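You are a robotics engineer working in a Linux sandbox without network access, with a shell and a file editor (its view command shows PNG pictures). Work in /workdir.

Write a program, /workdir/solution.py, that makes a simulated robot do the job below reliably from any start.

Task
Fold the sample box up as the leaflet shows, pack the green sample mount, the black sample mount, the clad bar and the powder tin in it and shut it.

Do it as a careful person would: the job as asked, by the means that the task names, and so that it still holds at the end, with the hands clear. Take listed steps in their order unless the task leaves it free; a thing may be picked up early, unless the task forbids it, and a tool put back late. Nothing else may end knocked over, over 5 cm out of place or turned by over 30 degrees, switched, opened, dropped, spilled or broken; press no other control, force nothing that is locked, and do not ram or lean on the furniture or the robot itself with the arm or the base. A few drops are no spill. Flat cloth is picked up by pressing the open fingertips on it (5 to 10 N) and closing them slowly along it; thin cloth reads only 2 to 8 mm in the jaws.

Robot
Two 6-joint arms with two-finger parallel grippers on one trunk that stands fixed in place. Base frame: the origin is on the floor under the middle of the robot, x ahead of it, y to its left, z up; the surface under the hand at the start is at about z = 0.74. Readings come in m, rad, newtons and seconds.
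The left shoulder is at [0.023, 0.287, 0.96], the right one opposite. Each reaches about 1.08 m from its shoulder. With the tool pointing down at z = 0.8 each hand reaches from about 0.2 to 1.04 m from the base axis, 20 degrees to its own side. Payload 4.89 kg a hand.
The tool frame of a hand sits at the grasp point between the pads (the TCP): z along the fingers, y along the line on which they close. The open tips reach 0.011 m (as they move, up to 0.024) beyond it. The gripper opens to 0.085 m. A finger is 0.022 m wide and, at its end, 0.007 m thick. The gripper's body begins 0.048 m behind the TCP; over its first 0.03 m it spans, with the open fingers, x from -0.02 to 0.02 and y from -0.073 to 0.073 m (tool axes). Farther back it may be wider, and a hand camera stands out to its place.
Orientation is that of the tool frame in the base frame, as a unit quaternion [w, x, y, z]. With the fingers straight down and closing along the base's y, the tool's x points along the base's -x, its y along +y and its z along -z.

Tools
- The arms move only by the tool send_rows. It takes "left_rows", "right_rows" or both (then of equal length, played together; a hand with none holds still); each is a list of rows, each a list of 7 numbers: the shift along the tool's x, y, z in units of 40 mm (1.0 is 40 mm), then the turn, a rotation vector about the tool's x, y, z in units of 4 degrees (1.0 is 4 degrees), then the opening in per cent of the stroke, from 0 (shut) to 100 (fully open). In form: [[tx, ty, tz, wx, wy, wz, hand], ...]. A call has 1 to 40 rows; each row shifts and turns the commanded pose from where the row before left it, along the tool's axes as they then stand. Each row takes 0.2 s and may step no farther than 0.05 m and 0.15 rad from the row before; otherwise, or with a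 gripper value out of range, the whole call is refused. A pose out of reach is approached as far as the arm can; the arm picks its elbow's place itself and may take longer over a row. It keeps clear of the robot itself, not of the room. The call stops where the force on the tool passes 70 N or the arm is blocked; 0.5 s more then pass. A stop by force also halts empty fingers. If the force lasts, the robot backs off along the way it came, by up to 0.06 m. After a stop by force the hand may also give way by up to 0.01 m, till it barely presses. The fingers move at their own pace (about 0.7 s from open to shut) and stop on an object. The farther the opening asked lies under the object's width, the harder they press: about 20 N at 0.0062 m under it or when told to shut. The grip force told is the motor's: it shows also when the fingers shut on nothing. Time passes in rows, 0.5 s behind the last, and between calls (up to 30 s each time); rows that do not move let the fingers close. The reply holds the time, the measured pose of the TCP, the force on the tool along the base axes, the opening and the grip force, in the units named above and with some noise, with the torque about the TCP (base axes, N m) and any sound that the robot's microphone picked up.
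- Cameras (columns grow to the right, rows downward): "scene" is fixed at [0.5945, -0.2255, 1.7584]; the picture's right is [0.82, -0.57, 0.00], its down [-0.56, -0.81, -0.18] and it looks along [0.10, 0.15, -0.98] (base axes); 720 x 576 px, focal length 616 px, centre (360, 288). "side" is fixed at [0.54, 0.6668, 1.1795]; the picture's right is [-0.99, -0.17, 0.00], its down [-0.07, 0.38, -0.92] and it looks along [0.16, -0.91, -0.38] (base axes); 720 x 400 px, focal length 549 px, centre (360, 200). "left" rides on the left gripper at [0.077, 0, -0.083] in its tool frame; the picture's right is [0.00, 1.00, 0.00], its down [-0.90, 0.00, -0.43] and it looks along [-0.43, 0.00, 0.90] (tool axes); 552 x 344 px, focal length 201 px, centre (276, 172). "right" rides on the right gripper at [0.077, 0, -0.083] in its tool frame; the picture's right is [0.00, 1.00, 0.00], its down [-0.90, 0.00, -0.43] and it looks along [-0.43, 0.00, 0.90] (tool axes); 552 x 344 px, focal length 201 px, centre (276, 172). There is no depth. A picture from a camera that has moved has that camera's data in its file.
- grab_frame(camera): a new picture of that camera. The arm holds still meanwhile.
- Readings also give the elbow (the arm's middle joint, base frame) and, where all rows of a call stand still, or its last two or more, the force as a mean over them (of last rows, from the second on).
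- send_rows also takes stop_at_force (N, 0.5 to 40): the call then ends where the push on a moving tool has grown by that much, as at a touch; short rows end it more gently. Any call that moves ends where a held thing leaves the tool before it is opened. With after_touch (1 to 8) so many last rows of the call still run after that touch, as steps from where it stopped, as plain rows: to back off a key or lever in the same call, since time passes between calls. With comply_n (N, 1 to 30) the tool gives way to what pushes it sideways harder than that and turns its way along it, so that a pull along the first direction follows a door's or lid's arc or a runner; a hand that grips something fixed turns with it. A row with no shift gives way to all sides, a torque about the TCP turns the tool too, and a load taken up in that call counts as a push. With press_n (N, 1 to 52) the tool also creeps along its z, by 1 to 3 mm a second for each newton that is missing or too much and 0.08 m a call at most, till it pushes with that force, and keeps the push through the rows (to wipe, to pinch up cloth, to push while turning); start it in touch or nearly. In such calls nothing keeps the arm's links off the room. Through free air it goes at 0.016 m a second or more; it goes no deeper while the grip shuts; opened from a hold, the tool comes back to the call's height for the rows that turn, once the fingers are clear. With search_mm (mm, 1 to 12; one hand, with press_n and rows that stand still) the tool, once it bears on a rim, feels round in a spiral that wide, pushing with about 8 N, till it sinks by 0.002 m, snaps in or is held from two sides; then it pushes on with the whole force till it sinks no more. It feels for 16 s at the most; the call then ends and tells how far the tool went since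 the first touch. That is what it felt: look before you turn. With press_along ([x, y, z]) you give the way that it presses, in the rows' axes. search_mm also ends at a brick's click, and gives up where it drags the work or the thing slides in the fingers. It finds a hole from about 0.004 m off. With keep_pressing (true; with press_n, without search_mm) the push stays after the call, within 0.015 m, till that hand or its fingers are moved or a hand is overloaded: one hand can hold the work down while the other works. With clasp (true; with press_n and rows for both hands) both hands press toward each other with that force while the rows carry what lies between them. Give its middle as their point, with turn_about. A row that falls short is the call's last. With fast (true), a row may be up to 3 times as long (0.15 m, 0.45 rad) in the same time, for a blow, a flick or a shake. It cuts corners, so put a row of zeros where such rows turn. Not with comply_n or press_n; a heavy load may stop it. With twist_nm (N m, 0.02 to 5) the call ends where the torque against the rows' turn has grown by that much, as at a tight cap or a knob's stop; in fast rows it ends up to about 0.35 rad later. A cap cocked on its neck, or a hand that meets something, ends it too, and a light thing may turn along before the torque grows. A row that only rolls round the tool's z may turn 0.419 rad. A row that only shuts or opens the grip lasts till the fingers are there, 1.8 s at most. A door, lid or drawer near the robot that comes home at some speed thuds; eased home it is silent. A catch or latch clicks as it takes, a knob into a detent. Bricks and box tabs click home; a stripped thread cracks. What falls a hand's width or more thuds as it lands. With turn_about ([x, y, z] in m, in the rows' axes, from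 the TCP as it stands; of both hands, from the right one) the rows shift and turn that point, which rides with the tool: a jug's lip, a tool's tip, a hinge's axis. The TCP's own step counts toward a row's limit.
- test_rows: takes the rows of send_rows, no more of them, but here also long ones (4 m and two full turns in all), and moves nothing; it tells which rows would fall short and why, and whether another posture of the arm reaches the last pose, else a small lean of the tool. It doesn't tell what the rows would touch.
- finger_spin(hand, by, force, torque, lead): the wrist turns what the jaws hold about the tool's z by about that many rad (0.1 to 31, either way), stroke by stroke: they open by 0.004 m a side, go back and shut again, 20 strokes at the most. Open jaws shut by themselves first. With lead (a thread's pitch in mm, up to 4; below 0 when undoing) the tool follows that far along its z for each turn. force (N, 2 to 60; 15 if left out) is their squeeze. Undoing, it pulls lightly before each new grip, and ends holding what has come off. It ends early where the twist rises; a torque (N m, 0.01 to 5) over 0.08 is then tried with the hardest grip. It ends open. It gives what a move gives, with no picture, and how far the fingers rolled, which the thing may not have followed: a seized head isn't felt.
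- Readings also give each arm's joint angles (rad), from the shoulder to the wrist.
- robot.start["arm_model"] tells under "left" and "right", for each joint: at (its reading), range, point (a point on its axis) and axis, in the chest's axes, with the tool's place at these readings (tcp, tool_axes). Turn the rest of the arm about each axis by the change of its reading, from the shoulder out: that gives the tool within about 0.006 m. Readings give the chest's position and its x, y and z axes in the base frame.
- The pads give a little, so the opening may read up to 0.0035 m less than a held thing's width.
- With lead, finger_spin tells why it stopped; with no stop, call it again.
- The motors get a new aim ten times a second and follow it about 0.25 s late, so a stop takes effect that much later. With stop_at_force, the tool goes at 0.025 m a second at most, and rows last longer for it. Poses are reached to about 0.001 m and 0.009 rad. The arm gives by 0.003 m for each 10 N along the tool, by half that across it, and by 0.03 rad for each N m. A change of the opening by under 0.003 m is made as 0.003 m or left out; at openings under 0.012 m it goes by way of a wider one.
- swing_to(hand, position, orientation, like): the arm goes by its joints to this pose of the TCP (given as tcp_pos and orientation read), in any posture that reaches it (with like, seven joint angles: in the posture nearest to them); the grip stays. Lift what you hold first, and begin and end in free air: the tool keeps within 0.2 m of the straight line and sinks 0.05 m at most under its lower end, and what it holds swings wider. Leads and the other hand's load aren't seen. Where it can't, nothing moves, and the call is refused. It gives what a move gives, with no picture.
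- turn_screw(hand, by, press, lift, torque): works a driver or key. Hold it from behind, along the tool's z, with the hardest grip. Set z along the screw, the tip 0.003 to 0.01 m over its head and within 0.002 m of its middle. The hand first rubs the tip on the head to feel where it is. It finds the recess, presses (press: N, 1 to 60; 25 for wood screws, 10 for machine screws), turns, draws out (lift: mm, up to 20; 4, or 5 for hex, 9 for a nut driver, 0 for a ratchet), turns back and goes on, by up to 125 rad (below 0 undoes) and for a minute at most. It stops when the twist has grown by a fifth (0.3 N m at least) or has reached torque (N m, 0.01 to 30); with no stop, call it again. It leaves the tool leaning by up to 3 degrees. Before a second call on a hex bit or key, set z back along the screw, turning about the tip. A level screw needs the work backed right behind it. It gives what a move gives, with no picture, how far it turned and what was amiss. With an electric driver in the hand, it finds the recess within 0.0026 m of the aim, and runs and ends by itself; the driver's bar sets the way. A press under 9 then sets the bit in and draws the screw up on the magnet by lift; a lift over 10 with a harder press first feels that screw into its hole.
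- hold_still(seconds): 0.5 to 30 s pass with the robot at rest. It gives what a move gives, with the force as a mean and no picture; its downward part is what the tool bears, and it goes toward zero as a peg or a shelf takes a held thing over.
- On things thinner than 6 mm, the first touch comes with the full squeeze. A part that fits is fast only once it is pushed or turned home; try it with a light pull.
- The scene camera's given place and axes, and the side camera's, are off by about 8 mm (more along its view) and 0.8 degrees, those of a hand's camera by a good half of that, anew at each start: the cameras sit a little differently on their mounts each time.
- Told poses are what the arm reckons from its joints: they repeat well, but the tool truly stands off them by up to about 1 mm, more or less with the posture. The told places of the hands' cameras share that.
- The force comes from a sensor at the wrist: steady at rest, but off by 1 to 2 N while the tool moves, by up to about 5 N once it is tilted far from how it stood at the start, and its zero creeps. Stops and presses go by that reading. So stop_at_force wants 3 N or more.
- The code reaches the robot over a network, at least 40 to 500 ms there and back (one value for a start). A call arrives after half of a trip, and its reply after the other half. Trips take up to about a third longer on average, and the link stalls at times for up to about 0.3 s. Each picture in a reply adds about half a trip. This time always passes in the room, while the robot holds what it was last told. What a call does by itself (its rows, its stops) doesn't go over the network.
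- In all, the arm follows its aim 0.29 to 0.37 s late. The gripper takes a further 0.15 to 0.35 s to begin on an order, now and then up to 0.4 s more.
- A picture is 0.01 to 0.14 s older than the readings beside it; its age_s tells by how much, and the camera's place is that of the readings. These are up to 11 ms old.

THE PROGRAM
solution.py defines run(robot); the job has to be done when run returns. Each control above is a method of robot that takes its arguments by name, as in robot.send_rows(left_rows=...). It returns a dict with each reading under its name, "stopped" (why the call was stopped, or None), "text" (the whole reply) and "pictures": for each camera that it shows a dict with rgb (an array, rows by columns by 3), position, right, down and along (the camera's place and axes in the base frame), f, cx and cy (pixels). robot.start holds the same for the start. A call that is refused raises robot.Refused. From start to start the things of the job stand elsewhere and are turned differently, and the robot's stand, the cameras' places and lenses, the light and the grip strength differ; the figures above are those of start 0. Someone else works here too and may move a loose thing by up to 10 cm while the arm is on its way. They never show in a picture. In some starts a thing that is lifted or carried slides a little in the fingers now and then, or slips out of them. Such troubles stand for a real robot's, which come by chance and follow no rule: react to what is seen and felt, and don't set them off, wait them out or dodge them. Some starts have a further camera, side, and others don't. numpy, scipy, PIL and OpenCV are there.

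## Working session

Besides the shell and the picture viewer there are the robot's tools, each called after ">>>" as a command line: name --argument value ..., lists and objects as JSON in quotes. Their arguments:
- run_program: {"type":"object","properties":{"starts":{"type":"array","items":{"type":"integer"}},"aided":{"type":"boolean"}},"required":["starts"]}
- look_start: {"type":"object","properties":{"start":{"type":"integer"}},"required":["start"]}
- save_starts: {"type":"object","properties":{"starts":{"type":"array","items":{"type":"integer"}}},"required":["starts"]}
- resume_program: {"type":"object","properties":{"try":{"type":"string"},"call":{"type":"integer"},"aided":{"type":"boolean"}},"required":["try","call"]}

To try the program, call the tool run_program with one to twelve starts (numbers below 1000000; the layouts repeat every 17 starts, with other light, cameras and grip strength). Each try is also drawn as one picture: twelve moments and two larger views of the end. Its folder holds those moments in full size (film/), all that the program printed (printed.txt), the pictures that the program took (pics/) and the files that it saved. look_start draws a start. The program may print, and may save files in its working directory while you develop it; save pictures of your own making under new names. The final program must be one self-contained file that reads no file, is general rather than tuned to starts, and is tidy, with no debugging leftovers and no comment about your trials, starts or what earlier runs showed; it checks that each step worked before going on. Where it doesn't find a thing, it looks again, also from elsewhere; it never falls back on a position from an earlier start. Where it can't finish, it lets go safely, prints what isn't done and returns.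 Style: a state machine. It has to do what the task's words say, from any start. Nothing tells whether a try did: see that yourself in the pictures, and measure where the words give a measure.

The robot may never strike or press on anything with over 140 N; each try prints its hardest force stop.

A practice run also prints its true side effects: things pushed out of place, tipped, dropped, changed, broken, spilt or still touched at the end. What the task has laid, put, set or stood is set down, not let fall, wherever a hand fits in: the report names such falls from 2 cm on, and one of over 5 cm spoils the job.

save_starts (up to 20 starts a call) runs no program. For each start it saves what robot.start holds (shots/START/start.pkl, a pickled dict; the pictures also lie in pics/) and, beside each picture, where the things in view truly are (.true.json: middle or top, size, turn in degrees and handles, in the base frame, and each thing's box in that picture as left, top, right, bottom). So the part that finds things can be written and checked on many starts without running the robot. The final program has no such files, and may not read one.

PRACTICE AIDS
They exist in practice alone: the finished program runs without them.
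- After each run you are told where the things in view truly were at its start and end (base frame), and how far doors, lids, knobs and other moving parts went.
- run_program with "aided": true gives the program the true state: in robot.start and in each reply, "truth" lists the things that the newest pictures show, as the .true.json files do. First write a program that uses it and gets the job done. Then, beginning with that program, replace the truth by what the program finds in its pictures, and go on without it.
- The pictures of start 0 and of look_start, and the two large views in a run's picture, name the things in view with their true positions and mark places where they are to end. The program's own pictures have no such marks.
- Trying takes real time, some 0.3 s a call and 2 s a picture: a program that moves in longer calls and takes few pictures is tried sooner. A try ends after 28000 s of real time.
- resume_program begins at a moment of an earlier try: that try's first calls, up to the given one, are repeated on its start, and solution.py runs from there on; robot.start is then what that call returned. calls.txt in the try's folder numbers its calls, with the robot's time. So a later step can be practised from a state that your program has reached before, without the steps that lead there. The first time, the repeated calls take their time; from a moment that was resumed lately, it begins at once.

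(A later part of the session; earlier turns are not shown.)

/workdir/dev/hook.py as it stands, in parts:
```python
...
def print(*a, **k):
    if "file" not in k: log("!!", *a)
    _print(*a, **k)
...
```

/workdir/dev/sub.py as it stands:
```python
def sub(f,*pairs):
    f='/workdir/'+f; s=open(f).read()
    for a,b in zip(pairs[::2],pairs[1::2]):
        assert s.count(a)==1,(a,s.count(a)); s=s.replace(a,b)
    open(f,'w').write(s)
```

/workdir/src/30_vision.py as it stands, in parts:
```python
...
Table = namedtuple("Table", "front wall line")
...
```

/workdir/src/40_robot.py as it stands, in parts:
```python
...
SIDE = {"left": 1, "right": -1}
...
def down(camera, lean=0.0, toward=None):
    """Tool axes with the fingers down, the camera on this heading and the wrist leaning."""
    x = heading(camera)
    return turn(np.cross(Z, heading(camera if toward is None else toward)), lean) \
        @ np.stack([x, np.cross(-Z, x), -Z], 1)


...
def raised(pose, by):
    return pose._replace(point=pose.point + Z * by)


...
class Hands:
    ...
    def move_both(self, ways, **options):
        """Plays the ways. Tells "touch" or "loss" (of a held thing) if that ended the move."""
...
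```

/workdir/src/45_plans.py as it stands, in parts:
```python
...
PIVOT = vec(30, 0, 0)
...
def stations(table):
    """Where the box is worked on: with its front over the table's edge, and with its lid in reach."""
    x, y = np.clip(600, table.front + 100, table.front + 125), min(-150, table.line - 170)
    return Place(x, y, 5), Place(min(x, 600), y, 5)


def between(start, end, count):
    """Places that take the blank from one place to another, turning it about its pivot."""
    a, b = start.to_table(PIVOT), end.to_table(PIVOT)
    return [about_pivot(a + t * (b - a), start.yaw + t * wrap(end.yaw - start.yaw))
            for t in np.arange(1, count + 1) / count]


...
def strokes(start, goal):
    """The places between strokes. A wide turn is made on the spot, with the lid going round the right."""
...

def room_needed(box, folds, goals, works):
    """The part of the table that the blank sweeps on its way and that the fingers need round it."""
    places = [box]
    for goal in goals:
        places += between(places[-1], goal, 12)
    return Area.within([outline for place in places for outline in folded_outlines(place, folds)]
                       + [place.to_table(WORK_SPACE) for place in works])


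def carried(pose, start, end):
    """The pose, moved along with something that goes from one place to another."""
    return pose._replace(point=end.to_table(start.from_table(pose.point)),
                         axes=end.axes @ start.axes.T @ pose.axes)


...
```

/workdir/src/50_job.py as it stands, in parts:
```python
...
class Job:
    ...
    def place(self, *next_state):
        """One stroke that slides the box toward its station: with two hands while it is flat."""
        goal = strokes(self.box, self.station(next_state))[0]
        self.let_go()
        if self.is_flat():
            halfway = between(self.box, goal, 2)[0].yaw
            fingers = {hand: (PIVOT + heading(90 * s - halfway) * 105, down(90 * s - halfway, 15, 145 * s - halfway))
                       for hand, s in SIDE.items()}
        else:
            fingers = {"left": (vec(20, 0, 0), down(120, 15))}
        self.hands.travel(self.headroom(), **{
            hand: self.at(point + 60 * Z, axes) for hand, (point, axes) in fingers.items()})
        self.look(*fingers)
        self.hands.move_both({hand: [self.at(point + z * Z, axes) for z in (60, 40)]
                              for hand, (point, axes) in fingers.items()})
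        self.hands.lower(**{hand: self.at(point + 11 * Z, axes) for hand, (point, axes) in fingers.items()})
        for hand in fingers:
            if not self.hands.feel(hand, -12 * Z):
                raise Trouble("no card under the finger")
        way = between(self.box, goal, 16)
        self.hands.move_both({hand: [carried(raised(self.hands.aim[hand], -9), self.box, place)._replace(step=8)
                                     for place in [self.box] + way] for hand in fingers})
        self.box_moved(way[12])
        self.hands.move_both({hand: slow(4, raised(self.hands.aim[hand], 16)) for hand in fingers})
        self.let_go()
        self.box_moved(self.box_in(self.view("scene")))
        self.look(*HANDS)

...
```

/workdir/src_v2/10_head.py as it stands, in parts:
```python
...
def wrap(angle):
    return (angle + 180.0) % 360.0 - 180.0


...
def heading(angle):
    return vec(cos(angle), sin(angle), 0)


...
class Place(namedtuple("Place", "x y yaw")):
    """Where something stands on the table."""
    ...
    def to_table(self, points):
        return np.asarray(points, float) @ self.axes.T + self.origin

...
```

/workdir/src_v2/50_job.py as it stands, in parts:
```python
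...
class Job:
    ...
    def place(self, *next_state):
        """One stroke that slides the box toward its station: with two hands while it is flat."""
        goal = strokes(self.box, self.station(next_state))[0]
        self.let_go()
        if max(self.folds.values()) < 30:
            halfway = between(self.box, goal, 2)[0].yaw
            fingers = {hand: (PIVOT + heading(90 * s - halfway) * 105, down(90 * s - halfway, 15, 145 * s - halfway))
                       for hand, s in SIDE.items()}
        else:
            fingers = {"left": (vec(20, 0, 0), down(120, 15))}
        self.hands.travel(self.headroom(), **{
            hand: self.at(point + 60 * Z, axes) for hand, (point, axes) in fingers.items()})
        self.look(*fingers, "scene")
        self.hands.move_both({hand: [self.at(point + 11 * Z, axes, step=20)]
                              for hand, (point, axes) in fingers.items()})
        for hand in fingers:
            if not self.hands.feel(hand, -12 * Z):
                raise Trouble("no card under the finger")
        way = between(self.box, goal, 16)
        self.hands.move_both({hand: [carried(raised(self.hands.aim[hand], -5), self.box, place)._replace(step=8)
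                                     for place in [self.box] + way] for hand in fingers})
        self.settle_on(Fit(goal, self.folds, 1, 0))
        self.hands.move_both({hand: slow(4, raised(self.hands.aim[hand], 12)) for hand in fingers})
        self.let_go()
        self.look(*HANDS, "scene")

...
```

```bash
cd /workdir && cat dev/hook.py; cat dev/t14.py; python3 dev/t14.py runs/045_start24/log.txt
```

```text
# ================= development hook (not part of the final program)
import pickle, time, traceback, base64
np.set_printoptions(precision=1, suppress=True, linewidth=200)
LOG = open("log.txt", "w"); SHOTS = open("shots.pkl", "wb")
def log(*a): print(*a, file=LOG, flush=True)
def short(n): return "".join(w[0] for w in n.replace("sample box ", "").replace("lid wing","wing").split()) if n not in ("flap", "sample box flap") else "fl"
class Spy:
    def __init__(s, r): s.r, s.start, s.Refused, s.n, s.job, s.T, s.seen = r, r.start, r.Refused, CALL0, None, {}, {}
    def __getattr__(s, name):
        def call(**k):
            rep = getattr(s.r, name)(**k); s.n += 1; J = s.job
            for t in rep.get("truth") or []: s.T[t["name"]] = t
            if name == "grab_frame":
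                pickle.dump(dict(n=s.n, camera=k["camera"], balls=np.vstack([J.hands.balls(h) for h in HANDS]), truth=dict(s.T), box=J.box and tuple(J.box), folds=dict(J.folds), errors=J.errors), SHOTS); SHOTS.flush()
                return rep
            J.hands.reply = rep; box = J.box or TABLE; msg = f"#{s.n} {rep['clock']:.0f}s " + ("wait" if name == "hold_still" else "".join(o[0] for o in k if "rows" not in o))
            for h in HANDS:
                f = box.axes.T @ J.hands.force(h)
                if h + "_rows" in k or name == "hold_still":
                    msg += f" |{h[0]} {box.from_table(J.hands.tip(h))} e{box.axes.T @ (J.hands.measured(h).point - J.hands.aim[h].point)} F{f.round().astype(int)} o{J.hands.opening(h):.1f}".replace("  ", " ").replace("[ ", "[")
                elif np.abs(f).max() > 4: msg += f" |{h[0]} F{f.round().astype(int)}"
            extra = [l[:70] for l in rep["text"].split("\n") if not l.startswith(("left_", "right_", "chest", "clock", "left joints", "right joints"))]
            log(msg, *extra, s.changes()); return rep
        return call
    def folds(s): return {short(n): round(t["now"]) for n, t in s.T.items() if "now" in t and n.startswith("sample box")}
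    def changes(s):
        now = s.folds(); new = {k: v for k, v in now.items() if abs(s.seen.get(k, 0) - v) > 1}; s.seen.update(new)
        return " ".join(f"{k}:{v}" for k, v in new.items())
    def miss(s, place):
        t = s.T.get("sample box")
        return "" if not t else f"miss {place.origin[:2] - np.array(t['centre'][:2]) * 1000} {(place.yaw - t['yaw']) % 180 - 90:.1f}"
class Stop(BaseException): pass
class DevJob(Job):
    def next_state(s):
        st = Job.next_state(s); spy = s.hands.robot
        log(f"== after #{spy.n} next {st} box {np.array(s.box) if s.box else None} cpu {time.process_time():.0f} true {' '.join(f'{k}:{v}' for k, v in spy.folds().items() if v)}")
        d = {k: v for k, v in s.__dict__.items() if k != "hands"}; d["aim"] = s.hands.aim; d["start"] = {k: spy.start[k] for k in ("arm_model", "chest position")}; d["T"] = spy.T
        pickle.dump(plain(d), open(f"state_{spy.n}.pkl", "wb"))
        if st and STOP and " ".join(st).startswith(STOP): raise Stop
        return st
    def measure(s, views, place):
        unsure = list(s.guesses[0]); f = Job.measure(s, views, place); spy = s.hands.robot; T = spy.folds()
        log(f"   look#{spy.n} match {f.match:.2f} doubt {f.doubt:.2f} moved {f.place.origin[:2] - place.origin[:2]} {f.place.yaw - place.yaw:.1f}", spy.miss(f.place), *[f"{short(n)} {f.folds[n]:.0f}/{T.get(short(n))}" for n in unsure])
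        if CHEAT and "sample box" in spy.T:
            folds = {n: spy.T.get("sample box " + n.replace("wing", "lid wing"), spy.T.get("sample box " + n, {})).get("now", f.folds[n]) for n in PANELS}
            t = spy.T["sample box"]; true = Place(t["centre"][0] * 1000, t["centre"][1] * 1000, wrap(t["yaw"] + 90))
            g = fit_box(views, true, folds, (), (4, 2.5)); log(f"      cheat match {g.match:.2f} doubt {g.doubt:.2f}", spy.miss(g.place))
            return Fit(g.place if np.linalg.norm(g.place.origin - true.origin) < 2.2 and abs(wrap(g.place.yaw - true.yaw)) < 1 else true, folds, 1, 0)
        return f
    def map_table(s, view, *a):
        Job.map_table(s, view, *a); T = s.hands.robot.T
        log(f"   items#{s.hands.robot.n} {view.camera}", *[f"{n[:5]} {np.array(p)}" + (f" miss {np.linalg.norm(p.origin[:2] - np.array(T[n]['centre'][:2]) * 1000):.1f}" if n in T else "") for n, p in s.items.items()])
    def carry(s, name, grasp, way, *a):
        log("   carry", name, tuple(grasp), np.array(way[-1])); return Job.carry(s, name, grasp, way, *a)
    def survey(s):
        Job.survey(s); log("   table", np.array(s.table), s.hands.robot.miss(s.box), {k: v.round(1).tolist() for k, v in s.errors.items()})
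KINDS = {c.__name__: c for c in (Place, Table, Hold, Pose)}
def plain(v):
    if type(v).__name__ in KINDS: return ("NT", type(v).__name__, [plain(x) for x in v])
    if isinstance(v, Area): return ("AREA", np.packbits(v.distances == 0))
    if type(v) is dict: return {k: plain(x) for k, x in v.items()}
    if type(v) is tuple: return ("T", [plain(x) for x in v])
    return v
def rich(v):
    if type(v) is dict: return {k: rich(x) for k, x in v.items()}
    if type(v) is tuple:
        if v[0] == "NT": return KINDS[v[1]](*map(rich, v[2]))
        if v[0] == "AREA": return Area(np.unpackbits(v[1])[:Area.GRID[..., 0].size].reshape(Area.GRID.shape[:2]))
        return tuple(map(rich, v[1]))
    return v
_print = print
def print(*a, **k):
    if "file" not in k: log("!!", *a)
    _print(*a, **k)
def run(robot):
    spy = Spy(robot)
    if STATE:
        import zlib
        d = rich(pickle.loads(zlib.decompress(base64.b64decode(STATE)))); spy.start = {**d.pop("start"), **robot.hold_still(seconds=0.5)}; spy.T = d.pop("T"); spy.n += 1
    job = spy.job = DevJob(spy)
    if STATE:
        job.hands.aim = d.pop("aim"); job.__dict__.update(d)
    try: job.run()
    except Stop: pass
    except Exception: log(traceback.format_exc()); raise
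import re,glob,sys,numpy as np
for f in sys.argv[1:]:
    L=open(f).read().split('\n'); prev=None
    for i,l in enumerate(L):
        m=re.match(r"== after #(\d+) next (.*?) box \[(.*?)\]",l)
        if m:
            b=np.array(m[3].split(),float)
            if prev and prev[0].startswith("('place"):
                blk=L[prev[2]:i]; st=[k for k,x in enumerate(blk) if 'force on the tool changed' in x]
                if st and st[-1]+1<len(blk):
                    x=blk[st[-1]+1]; P=[np.array(p.split(),float) for p in re.findall(r'\|. \[(.*?)\]',x)]; F=re.findall(r'F\[(.*?)\]',x)
                    Q=[np.array(re.search(r'\|. \[(.*?)\]',blk[k])[1].split(),float) for k in st]
                    print(f[5:16],m[1],len(P),'finger',*[(p-q)[:2].round(0) for p,q in zip(P,Q)],'box',(b-prev[1]).round(1),'F',F)
            prev=(m[2],b,i)
045_start24 41 2 finger [-121.  -91.] [-18. -37.] box [-61.  -26.9  15.4] F ['8 5 15', '3 5 19']
045_start24 57 2 finger [-58. -19.] [-2. -4.] box [-6.4 -4.7  2.8] F ['9 3 15', '-4 7 22']
045_start24 73 2 finger [-50. -11.] [-2. -1.] box [-2.7 -1.5  1. ] F ['8 2 14', '-2 5 20']
045_start24 89 2 finger [-46.  -9.] [-3. -0.] box [-0.7 -0.6  0.2] F ['9 3 14', '-3 4 20']
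045_start24 105 2 finger [-46.  -8.] [-2. -0.] box [-0.9 -0.6  0.3] F ['8 2 13', '-4 5 20']
045_start24 121 2 finger [-44.  -7.] [-2. -0.] box [-0.1 -0.3  0.1] F ['9 2 16', '-6 4 23']
045_start24 137 2 finger [-44.  -7.] [-2. -0.] box [-0.8 -0.4  0.2] F ['10 1 17', '-4 4 20']
045_start24 153 2 finger [-42.  -7.] [-2. -0.] box [0.  0.  0.1] F ['9 2 15', '-8 1 22']
045_start24 169 2 finger [-43.  -7.] [-2. -0.] box [-0.1 -0.2  0.1] F ['9 2 14', '-7 2 22']
045_start24 185 2 finger [-43.  -6.] [-2. -0.] box [-0.6 -0.1  0. ] F ['9 1 14', '-4 1 23']
045_start24 201 2 finger [-41.  -6.] [-2. -0.] box [ 0.  -0.3  0.2] F ['9 1 15', '-8 1 22']
045_start24 217 2 finger [-41.  -5.] [-2. -0.] box [-0.2 -0.1  0.1] F ['8 1 15', '-4 1 23']
045_start24 233 2 finger [-41.  -5.] [-2. -0.] box [0. 0. 0.] F ['8 2 14', '-8 2 22']
045_start24 249 2 finger [-41.  -5.] [-2.  0.] box [-0.2 -0.1  0.1] F ['8 1 13', '-5 1 23']
```

```bash
cd /workdir && cat dev/sub.py; ls shots runs | head -150; python3 - <<'E'
import json,glob
for s in range(17):
    f=sorted(glob.glob(f'shots/{s}/pics/*scene*.true.json'))[0]
    T=json.load(open(f)); T=T if isinstance(T,list) else T.get('things',T)
    print(s,end=' ')
    for t in T:
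        if t['name']=='sample box' or not t['name'].startswith('sample box'):
            c=t.get('centre') or t.get('top'); print(t['name'][:12],[round(1000*v) for v in c], round(t.get('yaw',0)) if t['name']=='sample box' else '',end='; ')
    print()
E
```

```text
def sub(f,*pairs):
    f='/workdir/'+f; s=open(f).read()
    for a,b in zip(pairs[::2],pairs[1::2]):
        assert s.count(a)==1,(a,s.count(a)); s=s.replace(a,b)
    open(f,'w').write(s)
runs:
002_start8
003_start8
004_start8
005_start8
006_start8
007_start8
008_start8
009_start8
010_start8
011_start8
012_start8
013_start8
014_start8
015_start8
016_start8
017_start8
018_start8
019_start8
020_start8
021_start8
022_start8
023_start8
024_start8
025_start8
026_start8
027_start8
028_start8
029_start8
030_start8
031_start8
032_start8
033_start8
034_start8
035_start8
036_start13
036_start2
036_start4
036_start9
037_start2
037_start4
037_start8
038_start2
039_start2
039_start4
040_start13
040_start2
040_start4
040_start8
042_start0
042_start1
042_start11
042_start13
042_start15
042_start3
042_start4
042_start9
043_start20
043_start22
043_start23
043_start24
043_start27
043_start29
043_start31
043_start33
044_start20
045_start21
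045_start24
045_start25
045_start26
045_start32
045_start37

shots:
0
1
10
11
12
13
14
15
16
17
18
19
2
20
21
22
23
24
25
26
27
28
29
3
30
31
32
33
4
5
6
7
8
9
0 sample box [695, -121, 741] -82; green sample [625, 67, 750] ; black sample [674, 137, 750] ; clad bar [644, -393, 749] ; powder tin [897, -357, 752] ; outer cone [730, 315, 876] ; union nut [730, 315, 839] ; 
1 sample box [729, -149, 741] -88; green sample [554, 78, 750] ; black sample [697, 46, 750] ; clad bar [612, -364, 749] ; powder tin [926, -353, 752] ; outer cone [730, 315, 876] ; union nut [730, 315, 839] ; scrap tray [810, 160, 752] ; 
2 sample box [758, -214, 741] -112; green sample [767, 147, 750] ; black sample [692, -15, 750] ; clad bar [674, -387, 749] ; powder tin [852, -468, 752] ; outer cone [780, 265, 876] ; union nut [780, 265, 839] ; scrap tray [860, 110, 752] ; 
3 sample box [736, -228, 741] -83; green sample [597, 34, 750] ; black sample [647, -44, 750] ; clad bar [672, -482, 749] ; powder tin [882, -448, 752] ; outer cone [780, 215, 876] ; union nut [780, 215, 839] ; 
4 sample box [664, -212, 742] 88; green sample [588, 110, 750] ; black sample [634, -17, 750] ; clad bar [612, -418, 749] ; powder tin [741, -423, 752] ; outer cone [630, 265, 876] ; scrap tray [710, 110, 752] ; union nut [630, 265, 839] ; 
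5 sample box [685, -215, 742] -109; green sample [681, 153, 750] ; black sample [825, -27, 750] ; clad bar [570, -438, 749] ; powder tin [808, -469, 752] ; outer cone [730, 315, 876] ; union nut [730, 315, 839] ; 
6 sample box [663, -213, 741] -69; green sample [594, 42, 750] ; black sample [682, 36, 750] ; clad bar [732, -417, 749] ; powder tin [630, -445, 752] ; outer cone [730, 265, 876] ; union nut [730, 265, 839] ; scrap tray [810, 110, 752] ; 
7 sample box [620, -109, 741] -117; green sample [599, 182, 750] ; black sample [584, 111, 750] ; clad bar [468, -339, 749] ; powder tin [492, -478, 752] ; outer cone [630, 315, 876] ; union nut [630, 315, 839] ; scrap tray [710, 160, 752] ; 
8 sample box [570, -135, 741] -77; green sample [594, 137, 750] ; black sample [541, 54, 750] ; clad bar [534, -432, 749] ; powder tin [740, -370, 752] ; outer cone [630, 315, 876] ; union nut [630, 315, 839] ; scrap tray [710, 160, 752] ; 
9 sample box [664, -183, 741] -120; green sample [681, 133, 750] ; black sample [720, 17, 750] ; clad bar [635, -487, 749] ; powder tin [598, -376, 752] ; outer cone [730, 315, 876] ; union nut [730, 315, 839] ; scrap tray [810, 160, 752] ; 
10 sample box [613, -225, 742] -64; green sample [466, -64, 750] ; black sample [576, -31, 750] ; clad bar [467, -442, 749] ; powder tin [610, -454, 752] ; outer cone [630, 215, 876] ; union nut [630, 215, 839] ; scrap tray [710, 60, 752] ; 
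11 sample box [579, -287, 742] -104; green sample [566, -4, 750] ; black sample [468, -82, 750] ; clad bar [634, -481, 749] ; powder tin [769, -435, 755] ; outer cone [630, 215, 876] ; union nut [630, 215, 839] ; scrap tray [710, 60, 752] ; 
12 sample box [562, -190, 741] -65; green sample [535, 58, 750] ; black sample [605, 87, 750] ; clad bar [659, -488, 749] ; powder tin [581, -407, 752] ; outer cone [630, 265, 876] ; union nut [630, 265, 839] ; scrap tray [710, 110, 752] ; 
13 sample box [713, -140, 741] -87; green sample [618, 32, 750] ; black sample [835, 38, 750] ; clad bar [580, -363, 749] ; powder tin [741, -411, 752] ; outer cone [730, 315, 876] ; union nut [730, 315, 839] ; scrap tray [810, 160, 752] ; 
14 sample box [666, -235, 741] -119; green sample [661, 84, 750] ; black sample [604, -13, 750] ; clad bar [574, -555, 749] ; powder tin [662, -428, 752] ; outer cone [680, 265, 876] ; scrap tray [760, 110, 752] ; union nut [680, 265, 839] ; 
15 sample box [731, -256, 741] -82; green sample [647, -32, 750] ; black sample [864, -48, 750] ; clad bar [974, -405, 749] ; powder tin [588, -436, 752] ; outer cone [780, 265, 876] ; union nut [780, 265, 839] ; scrap tray [860, 110, 752] ; 
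16 sample box [736, -145, 742] -63; green sample [562, 43, 750] ; black sample [679, 62, 750] ; clad bar [722, -374, 749] ; powder tin [616, -359, 752] ; outer cone [730, 315, 876] ; union nut [730, 315, 839] ; scrap tray [810, 160, 752] ; 
```

```bash
cd /workdir && cat src/30_vision.py; sed -n 425,445p src/50_job.py
```

```text
# ---------------------------------------------------------------- pictures

class View:
    """A picture with its camera. `error` is how the camera sits off its told place and axes."""

    def __init__(self, camera, picture, error, blockers=()):
        self.camera = camera
        self.rgb = np.asarray(picture["rgb"], np.float32)
        self.focal = picture["f"]
        self.centre = vec(picture["cx"], picture["cy"]) - 0.5
        self.told_eye = from_base(picture["position"])
        self.told_axes = Rotation.from_matrix(
            np.stack([picture["right"], picture["down"], picture["along"]], 1)).as_matrix()
        self.correct(error)
        self.covered = self.cover(blockers)
        self.wood = self.wood_colour()
        self.shades = (self.rgb / self.wood @ [[-0.5, 0.5, -0.3], [-0.5, 0.5, -0.3], [1, -1, 0]]).astype(np.float32)

    def wood_colour(self):
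        colours = cv2.GaussianBlur(self.rgb, (0, 0), 1.0)[::3, ::3].reshape(-1, 3) + 1
        red, green, blue = colours.T
        warmth = np.log(red / blue)
        likely = (warmth > 0.15) & (warmth < 1.3) & (green > 0.6 * red) & (green < 1.1 * red) & (red > 50)
        likely &= green ** 2 < 1.35 * red * blue
        if likely.sum() < 100:
            return vec(170, 130, 90)
        return np.median(colours[likely & (warmth > np.percentile(warmth[likely], 90) - 0.2)], 0)

    def cover(self, balls):
        """1 where one of the robot's balls is in the picture."""
        rows, columns = np.mgrid[:self.rgb.shape[0]:4, :self.rgb.shape[1]:4] + 1.5
        rays = unit(self.rays(np.stack([columns, rows], -1)))
        covered = np.zeros(rows.shape, np.float32)
        for *middle, radius in balls:
            offset = middle - self.eye
            if offset @ offset > radius ** 2:
                covered[rays @ offset > np.sqrt(offset @ offset - radius ** 2)] = 1
        return cv2.resize(covered, self.rgb.shape[1::-1])

    def rays(self, pixels):
        flat = (pixels - self.centre) / self.focal
        return np.concatenate([flat, np.ones_like(flat[..., :1])], -1) @ self.axes.T

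    def correct(self, error):
        self.eye = self.told_eye + self.told_axes @ error[:3]
        self.axes = self.told_axes @ Rotation.from_rotvec(np.radians(error[3:6])).as_matrix()

    def pixels(self, points):
        local = (points - self.eye) @ self.axes
        return self.centre + self.focal * local[..., :2] / np.maximum(local[..., 2:], 1.0)

    def shows(self, points, margin=3):
        """Which points lie in the picture and are not behind the robot."""
        pixels = self.pixels(points)
        seen = ((pixels > margin) & (pixels < vec(*self.rgb.shape[1::-1]) - 1 - margin)).all(-1)
        return seen & (self.sample(self.covered, pixels) < 0.5)

    @staticmethod
    def sample(image, pixels):
        count = pixels.size // 2
        grid = np.zeros((count // 1024 + 1, 1024, 2), np.float32)
        grid.reshape(-1, 2)[:count] = pixels.reshape(-1, 2)
        values = cv2.remap(image, grid, None, cv2.INTER_LINEAR, borderMode=cv2.BORDER_REPLICATE)
        return values.reshape(-1, *image.shape[2:])[:count].reshape(pixels.shape[:-1] + image.shape[2:])

    def at(self, image, points):
        return self.sample(image, self.pixels(points))

    @cached_property
    def colours(self):
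        """How much each pixel is of each colour, from 0 to 1, judged against the wood."""
        soft = cv2.GaussianBlur(self.rgb, (0, 0), 0.7)
        red, green, blue = np.log((soft + 3) / (self.wood + 3)).astype(np.float32).transpose(2, 0, 1)
        cool = ramp(blue - red, 0.1, 0.3)
        dark = 1 - ramp(np.exp(green), 0.36, 0.54)
        found = {"blue": ramp(blue - red, 0.55, 0.8) * ramp(blue - green, 0.32, 0.46),
                 "green": ramp(2 * green - red - blue, -0.03, 0.06) * ramp(green - red, 0.17, 0.25),
                 "yellow": ramp(green - blue, 0.25, 0.45) * ramp(red - blue, 0.25, 0.45)}
        found["grey"] = np.maximum(cool, dark) * (1 - found["blue"]) * (1 - found["green"])
        found["wood"] = (1 - ramp(np.abs(blue - red), 0.15, 0.35)) * (1 - found["green"]) * (1 - dark)
        found["light"] = np.exp(green)
        return found

    def drops(self, kinds, pixels, normals, offsets):
        """How steeply each kind of shade falls at these offsets along the normals."""
        along = normals[:, ::-1] * (1, -1)
        line = pixels[:, None] + normals[:, None] * offsets[None, :, None]
        falls = sum(self.sample(self.shades, line - 0.9 * normals[:, None] + s * along[:, None])
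                    - self.sample(self.shades, line + 0.9 * normals[:, None] + s * along[:, None])
                    for s in (-1.2, 0, 1.2)) / 3
        return falls[np.arange(len(kinds)), :, kinds]


WHITE_ENDS, WHITE_BEGINS, DARK_ENDS = range(3)
Edges = namedtuple("Edges", "view index face kind pixel normal")


def expected_edges(view, place, folds):
    """The edges that the card's rims should make in the view. A cut shows as a dark band."""
    middles, axes = folded_rims(place, folds)
    sight = view.eye - middles
    distance = np.linalg.norm(sight, axis=1)
    facing = np.einsum("ni,ni->n", axes[:, :, 2], sight) / distance
    along, out = (np.einsum("nij,nj->ni", axes, way) for way in (RIM_ALONG, RIM_OUT))
    band = RIM_CUT & (CARD * np.einsum("ni,ni->n", out, sight) / distance ** 2 * view.focal > 1.6)
    own = whiteness(np.sign(facing) * axes[:, 2, 2])
    parts = []
    for face in (np.sign(facing) * CARD / 2, -np.sign(facing) * CARD / 2):
        points = middles + axes[:, :, 2] * face[:, None]
        pixels = view.pixels(points)
        tangents = view.pixels(points + along) - pixels + 1e-9
        normals = unit(tangents)[:, ::-1] * (1, -1) * np.maximum(view.focal / distance, 1)[:, None]
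        outward = out - axes[:, :, 2] * (np.sign(facing) * band)[:, None] * 5
        normals *= np.sign(np.einsum("ni,ni->n", normals, view.pixels(points + outward / 5) - pixels))[:, None]
        beyond = card_between(place, folds, view.eye, view.eye + view.rays(pixels + 2.5 * normals) * 3000.0)
        if not parts:
            step = own - np.where(band | RIM_SLOT, 0, beyond)
            kind = np.where(step > 0, WHITE_ENDS, WHITE_BEGINS)
            keep = (np.abs(facing) > 0.12) & ((step > 0.45) | (step < -0.45) & RIM_CUT)
        else:
            kind = np.where(beyond > 0.6, WHITE_BEGINS, DARK_ENDS)
            keep = band & (middles[:, 2] > 10)
        keep &= view.shows(points) & (np.linalg.norm(tangents, axis=1) * distance > 0.35 * view.focal)
        keep[keep] = card_between(place, folds, view.eye, (points + (points - middles + out) / 5)[keep]) == 0
        parts.append([np.flatnonzero(keep), face[keep], kind[keep], pixels[keep], normals[keep]])
    return Edges(view, *map(np.concatenate, zip(*parts)))


def find_edges(expected, reach):
    """Of the expected edges those that the picture shows nearby, each where it is."""
    view, index, face, kind, pixels, normals = expected
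    offsets = np.arange(-reach - 0.5, reach + 0.6, 0.5)
    drop = view.drops(kind, pixels, normals, offsets)
    best = 1 + np.argmax((drop * (1 - 0.4 * (offsets / reach) ** 2))[:, 1:-1], 1)
    a, b, c = (drop[np.arange(len(best)), best + k] for k in (-1, 0, 1))
    shift = offsets[best] + 0.25 * np.clip((c - a) / np.maximum(2 * b - a - c, 1e-6), -2, 2)
    found = pixels + normals * shift[:, None]
    return Edges(view, *(values[b > 0.08] for values in (index, face, kind, found, normals)))


def edge_misses(edges, place, folds):
    """By how many pixels (close up: mm) the modelled rims miss the edges found."""
    points, axes = folded_rims(place, folds)
    return np.concatenate([
        np.einsum("ni,ni->n", e.normal / (e.normal ** 2).sum(1)[:, None], e.pixel - e.view.pixels(
            points[e.index] + axes[e.index, :, 2] * e.face[:, None])) for e in edges])


def settle(misses, values, prior, spread, scale, robust=True):
    """Robust least squares under a Gaussian prior: the values, and how well each is known."""
    for _ in range(4):
        base = misses(values)
        slopes = np.stack([(misses(values + 0.02 * e) - base) / 0.02 for e in np.eye(len(values))], 1)
        weights = 1 / (1 + robust * (base / scale) ** 2) ** 2 / scale ** 2
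        normal = (slopes.T * weights) @ slopes + np.diag(1 / spread ** 2)
        values = values - np.linalg.solve(
            normal, (slopes.T * weights) @ base + (values - prior) / spread ** 2)
    return values, np.sqrt(np.diag(np.linalg.inv(normal)))


Fit = namedtuple("Fit", "place folds match doubt")


def fit_box(views, place, folds, loose=(), reaches=(8, 4, 2.5)):
    """Fits the box's place and its loose folds to the views. `match` is the share of rim found."""
    def unpack(values):
        return Place(*values[:3]), {**folds, **dict(zip(loose, values[3:]))}

    values = prior = vec(*place, *[folds[name] for name in loose])
    spread = vec(30, 30, 10, *[4.0] * len(loose))
    for reach in reaches:
        expected = [expected_edges(view, *unpack(values)) for view in views]
        edges = [find_edges(e, reach) for e in expected]
        values, doubt = settle(lambda v: edge_misses(edges, *unpack(v)), values, prior, spread,
                               reach / 3)
    hits = np.abs(edge_misses(edges, *unpack(values))) < 1.3
    return Fit(*unpack(values), hits.sum() / max(60, sum(len(e.index) for e in expected)), doubt[:3].max())


def calibrate(views, places):
    """From views of the flat blank: its place, how each camera sits off, and the worst match.

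    The blank is first found in each view by itself. The cameras' errors are then what makes
    these findings agree, given that the arms tell their poses a little off, too.
    """
    cameras = sorted({view.camera for view in views})
    spreads = {camera: vec(8, 8, 16, 0.8, 0.8, 0.8) if camera == "scene" else vec(3, 3, 5, 0.5, 0.5, 0.5)
               for camera in cameras}
    seen_from, matches = [], []
    for view, place in zip(views, places):
        def misses(error):
            view.correct(error)
            return edge_misses([edges], place, FLAT)

        error = np.zeros(6)
        for reach in (12, 8, 5, 2.5):
            view.correct(error)
            expected = expected_edges(view, place, FLAT)
            edges = find_edges(expected, reach)
            error, _ = settle(misses, error, np.zeros(6), 3 * spreads[view.camera], reach / 3)
        matches.append((np.abs(misses(error)) < 1.0).sum() / max(60, len(expected.index)))
        seen_from.append((place.from_table(view.eye), place.axes.T @ view.axes))

    def disagreement(values):
        out = []
        for view, (eye, axes) in zip(views, seen_from):
            view.correct(values[3:].reshape(-1, 6)[cameras.index(view.camera)])
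            box = Place(*values[:3])
            tilt = view.axes @ (box.axes @ axes).T
            shift = box.origin - view.eye + tilt @ box.axes @ eye
            out += [shift / 0.6, np.degrees(Rotation.from_matrix(tilt).as_rotvec()) / 0.2]
        return np.concatenate(out)

    prior = vec(*places[0], *np.zeros(6 * len(cameras)))
    spread = np.concatenate([(30, 30, 10)] + [spreads[camera] for camera in cameras])
    values, _ = settle(disagreement, prior, prior, spread, 1.0, robust=False)
    sound = min(matches) > 0.6 and np.abs(disagreement(values)).max() < 4 \
        and np.abs((values - prior) / spread).max() < 4.5
    return Place(*values[:3]), dict(zip(cameras, values[3:].reshape(-1, 6))), sound


def table_grid(step, z, x=(250, 1300), y=(-800, 500)):
    xs, ys = np.arange(*x, step, dtype=float), np.arange(*y, step, dtype=float)
    return np.stack(np.broadcast_arrays(xs[:, None], ys[None], z), -1)


def spots_round(middle, reach, step):
    return table_grid(step, 0, *[(c - reach, c + reach + step / 2) for c in middle[:2]]).reshape(-1, 3)


def folded_outlines(place, folds):
    return [PANELS[name].outline @ axes.T + shift
            for name, (axes, shift) in panel_frames(place, folds).items()]


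def fill(shape, outlines):
    mask = np.zeros(shape, np.uint8)
    for outline in outlines:
        cv2.fillPoly(mask, [np.round(outline * 8).astype(np.int32)], 1, shift=3)
    return mask


def search_box(view, folds, near=None, within=150, yaws=None):
    """Looks for the box's white shape on the table, all over or near a known place."""
    step, half = 4.0, 330.0
    if near is None:
        grid = table_grid(step, CARD, (300 - half, 1100 + half), (-650 - half, 350 + half))
    else:
        grid = table_grid(step, CARD, *[(c - within - half, c + within + half) for c in near[:2]])
    white = (2 * view.at(view.colours["grey"] * ramp(view.colours["light"], 0.5, 0.8), grid) - 1) \
        * view.shows(grid)
    best, found = 0.3, None
    for yaw in np.arange(0, 360, 3.0) if yaws is None else yaws:
        place = Place(*(near or (0, 0))[:2], yaw)
        outlines = [view.eye + (o - view.eye) * ((view.eye[2] - CARD) / (view.eye[2] - o[:, 2:]))
                    for o in folded_outlines(place, folds)]
        shape = fill((int(2 * half / step),) * 2, [((o - place.origin + half) / step)[:, 1::-1] for o in outlines])
        ring = np.ones((7, 7), np.uint8)
        inner, outer = shape - cv2.erode(shape, ring), cv2.dilate(shape, ring) - shape
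        pattern = inner / inner.sum() / 3 + shape / shape.sum() / 6 - outer / outer.sum() / 2
        scores = cv2.matchTemplate(white.astype(np.float32), pattern.astype(np.float32), cv2.TM_CCORR)
        if scores.max() > best:
            best = scores.max()
            x, y, _ = grid[np.unravel_index(scores.argmax(), scores.shape)] + half
            found = Place(x, y, wrap(yaw))
    return found


def scan_fold(views, place, folds, name):
    """The angle of one fold at which the modelled rims meet the most edges and miss the fewest."""
    def score(angle):
        total, trial = 0.0, {**folds, name: angle}
        for view in views:
            expected = expected_edges(view, place, trial)
            misses = edge_misses([find_edges(expected, 3)], place, trial)
            total += (1 - ramp(np.abs(misses), 1, 3)).sum() - 0.4 * len(expected.index)
        return total - 0.02 * abs(angle - folds[name])

    return float(max(range(-45 if name.endswith("ear") else 0, 91 if name.endswith("wing") else 101, 5), key=score))


# ---------------------------------------------------------------- the table

class Area:
    """A part of the table top, which tells how far points are from it."""

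    STEP = 3.0
    GRID = table_grid(STEP, 0, (250, 1300), (-900, 500))

    def __init__(self, mask):
        self.distances = self.STEP * cv2.distanceTransform(1 - mask.astype(np.uint8), cv2.DIST_L2, 5)

    @classmethod
    def within(cls, outlines):
        return cls(fill(cls.GRID.shape[:2], [((o - cls.GRID[0, 0]) / cls.STEP)[:, 1::-1] for o in outlines]))

    def distance(self, points):
        return View.sample(self.distances, ((points - self.GRID[0, 0]) / self.STEP)[..., 1::-1])


def opened(mask, width):
    return cv2.morphologyEx(mask.astype(np.uint8), cv2.MORPH_OPEN, np.ones((width, width), np.uint8)) > 0


Table = namedtuple("Table", "front wall line")


def find_table(view, box):
    """How far the wood reaches to the front and to the wall, and the yellow line left of the box."""
    grid = Area.GRID
    seen = view.shows(grid)
    wood = opened((view.at(view.colours["wood"], grid) > 0.5) & seen, 9)
    rows, columns = np.flatnonzero(wood.sum(1) > 25), np.flatnonzero(wood.sum(0) > 25)
    if not len(rows) or not len(columns):
        return None
    yellow = (view.at(view.colours["yellow"], grid) > 0.5) & seen & (grid[..., 1] > box.y)
    line = np.flatnonzero(yellow[rows[0]:rows[0] + 130].sum(0) > 20)
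    return Table(grid[rows[0], 0, 0], grid[0, columns[0], 1], grid[0, line[0], 1] if len(line) else np.inf)


def find_clutter(view, table, box, folds, items):
    """Where things that are no part of the job stand, or hide the table."""
    grid = Area.GRID
    ours = [view.pixels(o) for o in folded_outlines(box, folds)]
    ours += [cv2.convexHull(view.pixels(item_points(name, place, 4)).astype(np.float32))[:, 0]
             for name, place in items.items()]
    ours = cv2.dilate(fill(view.rgb.shape[:2], ours), np.ones((5, 5), np.uint8)).astype(np.float32)
    bare = view.at(view.colours["wood"] + ours, grid) > 0.5
    return Area(opened(~bare & view.shows(grid) & (grid[..., 0] > table.front), 8))


# ---------------------------------------------------------------- the things to pack

Item = namedtuple("Item", "length width height mirror colour bright_middle slot")
ITEMS = {
    "green sample mount": Item(40, 40, 20, 0, "green", True, (-24, 34)),
    "black sample mount": Item(40, 40, 20, 0, "grey", True, (30, 34)),
    "clad bar": Item(60, 28, 18, 0, "grey", False, (32, -33)),
    "powder tin": Item(47, 47, 24, 16, "blue", True, (-23, -33)),
}


def item_rim(item, yaw):
    """Points round the item's footprint, about its middle, and the outward normals there."""
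    if item.length == item.width:
        normals = np.array([heading(angle) for angle in range(0, 360, 15)])
        return normals * item.width / 2, normals
    rim = [(s * X * item.length / 2 + t * Y * item.width, s * X)
           for s in (1, -1) for t in np.linspace(-0.35, 0.35, 5)]
    rim += [(s * Y * item.width / 2 + t * X * item.length, s * Y)
            for s in (1, -1) for t in np.linspace(-0.42, 0.42, 8)]
    return np.array(rim).transpose(1, 0, 2) @ turn(Z, yaw).T


def item_points(name, place, margin=0.0):
    """Points on the side of an item, at its foot, half way up and at its top."""
    rim, normals = item_rim(ITEMS[name], place.yaw)
    return np.vstack([place.origin + rim + margin * normals + Z * ITEMS[name].height * t for t in (0, 0.5, 1)])


class ItemFinder:
    """Finds the items in a view: on wood by their colours, and on card, which is grey too, by outline."""

    def __init__(self, view, box, folds):
        self.view, self.box, self.folds, colours = view, box, folds, view.colours
        card = fill(view.rgb.shape[:2], [view.pixels(o) for o in folded_outlines(box, folds)])
        self.card = cv2.dilate(card, np.ones((5, 5), np.uint8)).astype(np.float32)
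        self.thing = np.clip(colours["grey"] * (1 - self.card) + colours["green"] + colours["blue"], 0, 1)
        self.light = np.log(colours["light"])
        self.lively = ramp(np.abs(self.light - cv2.blur(self.light, (7, 7))), 0.02, 0.08)

    def shows(self, name, place):
        """Whether the item's top would be in plain sight there."""
        rim, normals = item_rim(ITEMS[name], place.yaw)
        return self.in_sight(place.origin + rim + 4 * normals + Z * ITEMS[name].height).all()

    def in_sight(self, points):
        return self.view.shows(points) & (card_between(self.box, self.folds, self.view.eye, points) == 0)

    def scores(self, item, middles, yaw):
        """How well the item would fit the picture at each of these places."""
        view = self.view
        rim, normals = item_rim(item, yaw)
        top = middles[:, None] + rim + Z * item.height
        facing = np.einsum("mnk,nk->mn", view.eye - top, normals) > 0
        edge = top - Z * (item.height - item.mirror) * facing[..., None]
        seen = view.shows(edge)
        share = seen / np.maximum(seen.sum(1, keepdims=True), 0.75 * len(rim))
        contrast = sum(view.at(self.thing, edge - gap * normals) - view.at(self.thing, edge + gap * normals)
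                       for gap in (2, 4.5)) / 2
        across = np.array([view.at(self.light, edge + gap * normals) for gap in (-3, -1.5, 0, 1.5, 3)])
        steps = ramp(np.abs(across[2:] - across[:-2]), 0.04, 0.13)
        outline = 0.8 * steps.max(0) + 0.2 * steps[1]
        face = middles[:, None] + rim[::2] * 0.45 + Z * item.height
        on_card = (view.at(self.card, edge).mean(1) > 0.2) * ramp(view.at(self.lively, face).mean(1), 0.1, 0.3)
        weakest = np.sort(np.where(seen, contrast, 0.5), 1)[:, :6].mean(1)
        shape = np.maximum(0.75 * (contrast * share).sum(1) + 0.25 * weakest,
                           on_card * ramp((outline * share).sum(1), 0.55, 1.0))
        own = view.at(view.colours[item.colour], top - 3.5 * normals).mean(1)
        middle = view.at(view.colours["light"], middles[:, None] + rim[::4] / 5 + Z * item.height).mean(1)
        bright = ramp(middle, 0.85, 1.15)
        return np.minimum(own / 0.6, 1) * shape * (0.7 + 0.3 * bright if item.bright_middle else 1 - 0.1 * bright)

    def best(self, item, middles, yaws):
        scores = np.array([self.scores(item, middles, yaw) for yaw in yaws])
        i, j = np.unravel_index(scores.argmax(), scores.shape)
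        return middles[j], yaws[i], scores[i, j]

    def locate(self, name, spots):
        """The best place for the item near any of the spots, and its score."""
        item = ITEMS[name]
        is_round = item.length == item.width
        middle, yaw, score = self.best(item, spots, [0] if is_round else np.arange(0, 180, 10.0))
        for step in (1.5, 0.5):
            middle, yaw, score = self.best(item, spots_round(middle, 3 * step, step),
                                           [0] if is_round else yaw + 2 * step * np.arange(-3, 4))
        return Place(middle[0], middle[1], yaw), score

    def near(self, name, place):
        """Where the item is, if it is about where it was taken to be."""
        found, score = self.locate(name, spots_round(place, 9, 3))
        return found if score > 0.42 else None

    def search(self, names, spots):
        """Those of the items that stand at any of the spots, no two of them in one."""
        view, ring = self.view, np.array([heading(angle) for angle in range(0, 360, 45)])
        spots = spots[self.in_sight(spots + 18 * Z)]
        spots = spots[view.at(self.thing + self.card * self.lively, spots[:, None] + 13 * ring + 20 * Z).mean(1) > 0.35]
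        spots = spots[view.at(self.thing, spots[:, None] + 50 * ring + 10 * Z).mean(1) < 0.6]
        found = {}
        while len(spots):
            located = {name: self.locate(name, spots) for name in names if name not in found}
            located = {name: fit for name, fit in located.items() if fit[1] > 0.48}
            if not located:
                break
            name = max(located, key=lambda n: located[n][1] + (ITEMS[n].colour != "grey"))
            found[name] = located[name][0]
            spots = spots[np.linalg.norm(spots - found[name].origin, axis=1) > 30]
        return found

    def roll_front(self):
        """Lifts the front strip, which overhangs the table, and rolls it over the ears."""
        hands, axes, hinge = self.hands, down(180), vec(-76.5, 0, 0)

        def at(x, z, step):
            return self.at(hinge + vec(x + 76.5, 0, z), axes, 0, BACK_EDGE, step)

        self.hold(HOLD_FLOOR["left"])
        self.hover("right", at(-166, 70, 40))
        flat = self.folds["front wall"] < 8
        self.expect(ROLLED)
        hands.move("right", at(-166, 30, 20))
        hands.lower(right=at(-166, -6, 5))
        if flat:
            hinge -= X * self.feel_edge("right", BACK_EDGE, -X, hinge - 83 * X)
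        lift = [at(-76.5 - 79 * cos(a), 79 * sin(a) - max(6, 1 + a / 10), 3.5) for a in range(0, 101, 10)]
        roll = [at(x, z, 5) for x, z in ((-52, 65), (-42, 59), (-34, 53), (-30, 46), (-28, 40), (-28, 34),
                                         (-28, 28), (-30, 22), (-32, 17), (-32, 11))]
        hands.move("right", *lift, *roll)
        hands.wait(5)
```

```bash
cd /workdir && cp -r src src_v3 && python3 - <<'E'
exec(open('dev/sub.py').read())
sub('src/45_plans.py','''def room_needed(box, folds, goals, works):''','''def drag_points(start, goal, table):
    """For each hand the ear farthest to its side that stays on the table.

    A finger drags a small panel more surely than a large one, which rubs on the table far from it.
    """
    ears = np.array([(95 * e, 111 * s, 0) for e in (1, -1) for s in (1, -1)], float)
    paths = np.array([place.to_table(ears) for place in [start] + between(start, goal, 4)])
    order = [k for k in np.argsort(paths[..., 1].mean(0)) if paths[:, k, 0].min() > table.front + 45]
    if len(order) < 2:
        order = sorted(np.argsort(paths[..., 0].min(0))[2:], key=lambda k: paths[:, k, 1].mean())
    return {"left": ears[order[-1]], "right": ears[order[0]]}


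def room_needed(box, folds, goals, works):''')
sub('src/50_job.py','''            fingers = {hand: (PIVOT + heading(90 * s - halfway) * 105, down(90 * s - halfway, 15, 145 * s - halfway))
                       for hand, s in SIDE.items()}''','''            points = drag_points(self.box, goal, self.table)
            fingers = {hand: (points[hand], down(90 * s - halfway, 15, 145 * s - halfway)) for hand, s in SIDE.items()}''',
"self.hands.move_both({hand: [carried(raised(self.hands.aim[hand], -9)","self.hands.move_both({hand: [carried(raised(self.hands.aim[hand], -5)")
E
grep -n "^==" runs/045_start24/log.txt | head -5; python3 dev/build.py stop=crease
python3 - <<'E'
import sys; sys.path.insert(0,'/workdir')
import json,glob,numpy as np
src=''.join(open(f).read() for f in sorted(glob.glob('/workdir/src/*.py'))); exec(src)
for s in range(17):
    f=sorted(glob.glob(f'/workdir/shots/{s}/pics/*scene*.true.json'))[0]
    T=json.load(open(f)); T=T if isinstance(T,list) else T.get('things',T); T={t['name']:t for t in T}
    b=T['sample box']; c=T['outer cone'].get('centre') or T['outer cone']['top']
    table=Table(1000*c[0]-230,1000*c[1]-230-680,1000*c[1]-230)
    box=Place(b['centre'][0]*1000,b['centre'][1]*1000,wrap(b['yaw']+90))
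    print(s,np.round(table),np.round(box))
    goal=stations(table)[0]
    while True:
        st=strokes(box,goal); g=st[0]; P=drag_points(box,g,table)
        print('    ',{h:(P[h][:2].tolist(),box.to_table(P[h])[:2].round().tolist(),g.to_table(P[h])[:2].round().tolist()) for h in P})
        box=g
        if len(st)==1: break
E
```

```text
1:== after #0 next ('survey',) box None cpu 1 true 
11:== after #13 next ('park', 'clad bar') box [ 619.1 -108.   -27.3] cpu 9 true 
25:== after #25 next ('place', 'crease', 'right side') box [ 619.1 -108.   -27.3] cpu 9 true 
37:== after #41 next ('place', 'crease', 'right side') box [ 558.1 -134.9  -11.9] cpu 11 true 
49:== after #57 next ('place', 'crease', 'right side') box [ 551.7 -139.6   -9.1] cpu 12 true 
0 [ 500. -595.   85.] [ 695. -121.    8.]
     {'left': ([95.0, 111.0], [774.0, 2.0], [685.0, -31.0]), 'right': ([95.0, -111.0], [805.0, -218.0], [704.0, -252.0])}
1 [ 500. -595.   85.] [ 729. -149.    2.]
     {'left': ([95.0, 111.0], [820.0, -35.0], [685.0, -31.0]), 'right': ([95.0, -111.0], [828.0, -257.0], [704.0, -252.0])}
2 [ 550. -645.   35.] [ 758. -214.  -22.]
     {'left': ([95.0, 111.0], [888.0, -147.0], [735.0, -31.0]), 'right': ([95.0, -111.0], [805.0, -353.0], [754.0, -252.0])}
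3 [ 550. -695.  -15.] [ 736. -228.    7.]
     {'left': ([95.0, 111.0], [817.0, -106.0], [735.0, -66.0]), 'right': ([95.0, -111.0], [844.0, -327.0], [754.0, -287.0])}
4 [ 400. -645.   35.] [ 664. -212.  178.]
     {'left': ([95.0, -111.0], [573.0, -98.0], [494.0, -59.0]), 'right': ([-95.0, 111.0], [755.0, -326.0], [676.0, -288.0])}
     {'left': ([-95.0, -111.0], [684.0, -66.0], [566.0, -6.0]), 'right': ([95.0, 111.0], [486.0, -281.0], [587.0, -297.0])}
     {'left': ([-95.0, 111.0], [722.0, -163.0], [663.0, -45.0]), 'right': ([95.0, 111.0], [587.0, -297.0], [668.0, -234.0])}
     {'left': ([-95.0, 111.0], [663.0, -45.0], [536.0, -6.0]), 'right': ([95.0, -111.0], [446.0, -240.0], [529.0, -298.0])}
     {'left': ([95.0, 111.0], [677.0, -133.0], [610.0, -31.0]), 'right': ([95.0, -111.0], [529.0, -298.0], [629.0, -252.0])}
5 [ 500. -595.   85.] [ 685. -215.  -19.]
     {'left': ([95.0, 111.0], [811.0, -141.0], [685.0, -31.0]), 'right': ([95.0, -111.0], [739.0, -351.0], [704.0, -252.0])}
6 [ 500. -645.   35.] [ 663. -213.   21.]
     {'left': ([95.0, 111.0], [712.0, -75.0], [685.0, -31.0]), 'right': ([95.0, -111.0], [791.0, -283.0], [704.0, -252.0])}
7 [ 400. -595.   85.] [ 620. -109.  -27.]
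     {'left': ([95.0, 111.0], [755.0, -53.0], [610.0, -31.0]), 'right': ([95.0, -111.0], [654.0, -251.0], [629.0, -252.0])}
8 [ 400. -595.   85.] [ 570. -135.   13.]
     {'left': ([95.0, 111.0], [638.0, -5.0], [610.0, -31.0]), 'right': ([95.0, -111.0], [688.0, -222.0], [629.0, -252.0])}
9 [ 500. -595.   85.] [ 664. -183.  -30.]
     {'left': ([95.0, 111.0], [802.0, -134.0], [685.0, -31.0]), 'right': ([95.0, -111.0], [691.0, -327.0], [704.0, -252.0])}
10 [ 400. -695.  -15.] [ 613. -225.   26.]
     {'left': ([95.0, 111.0], [650.0, -84.0], [610.0, -66.0]), 'right': ([95.0, -111.0], [747.0, -283.0], [629.0, -287.0])}
11 [ 400. -695.  -15.] [ 579. -287.  -14.]
     {'left': ([95.0, 111.0], [698.0, -202.0], [610.0, -66.0]), 'right': ([95.0, -111.0], [644.0, -418.0], [629.0, -287.0])}
12 [ 400. -645.   35.] [ 562. -190.   25.]
     {'left': ([95.0, 111.0], [601.0, -49.0], [610.0, -31.0]), 'right': ([95.0, -111.0], [695.0, -250.0], [629.0, -252.0])}
13 [ 500. -595.   85.] [ 713. -140.    3.]
     {'left': ([95.0, 111.0], [802.0, -24.0], [685.0, -31.0]), 'right': ([95.0, -111.0], [814.0, -246.0], [704.0, -252.0])}
14 [ 450. -645.   35.] [ 666. -235.  -29.]
     {'left': ([95.0, 111.0], [803.0, -184.0], [660.0, -31.0]), 'right': ([95.0, -111.0], [695.0, -378.0], [679.0, -252.0])}
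15 [ 550. -645.   35.] [ 731. -256.    8.]
     {'left': ([95.0, 111.0], [810.0, -133.0], [735.0, -31.0]), 'right': ([95.0, -111.0], [841.0, -353.0], [754.0, -252.0])}
16 [ 500. -595.   85.] [ 736. -145.   27.]
     {'left': ([95.0, 111.0], [770.0, -3.0], [685.0, -31.0]), 'right': ([95.0, -111.0], [871.0, -201.0], [704.0, -252.0])}
```

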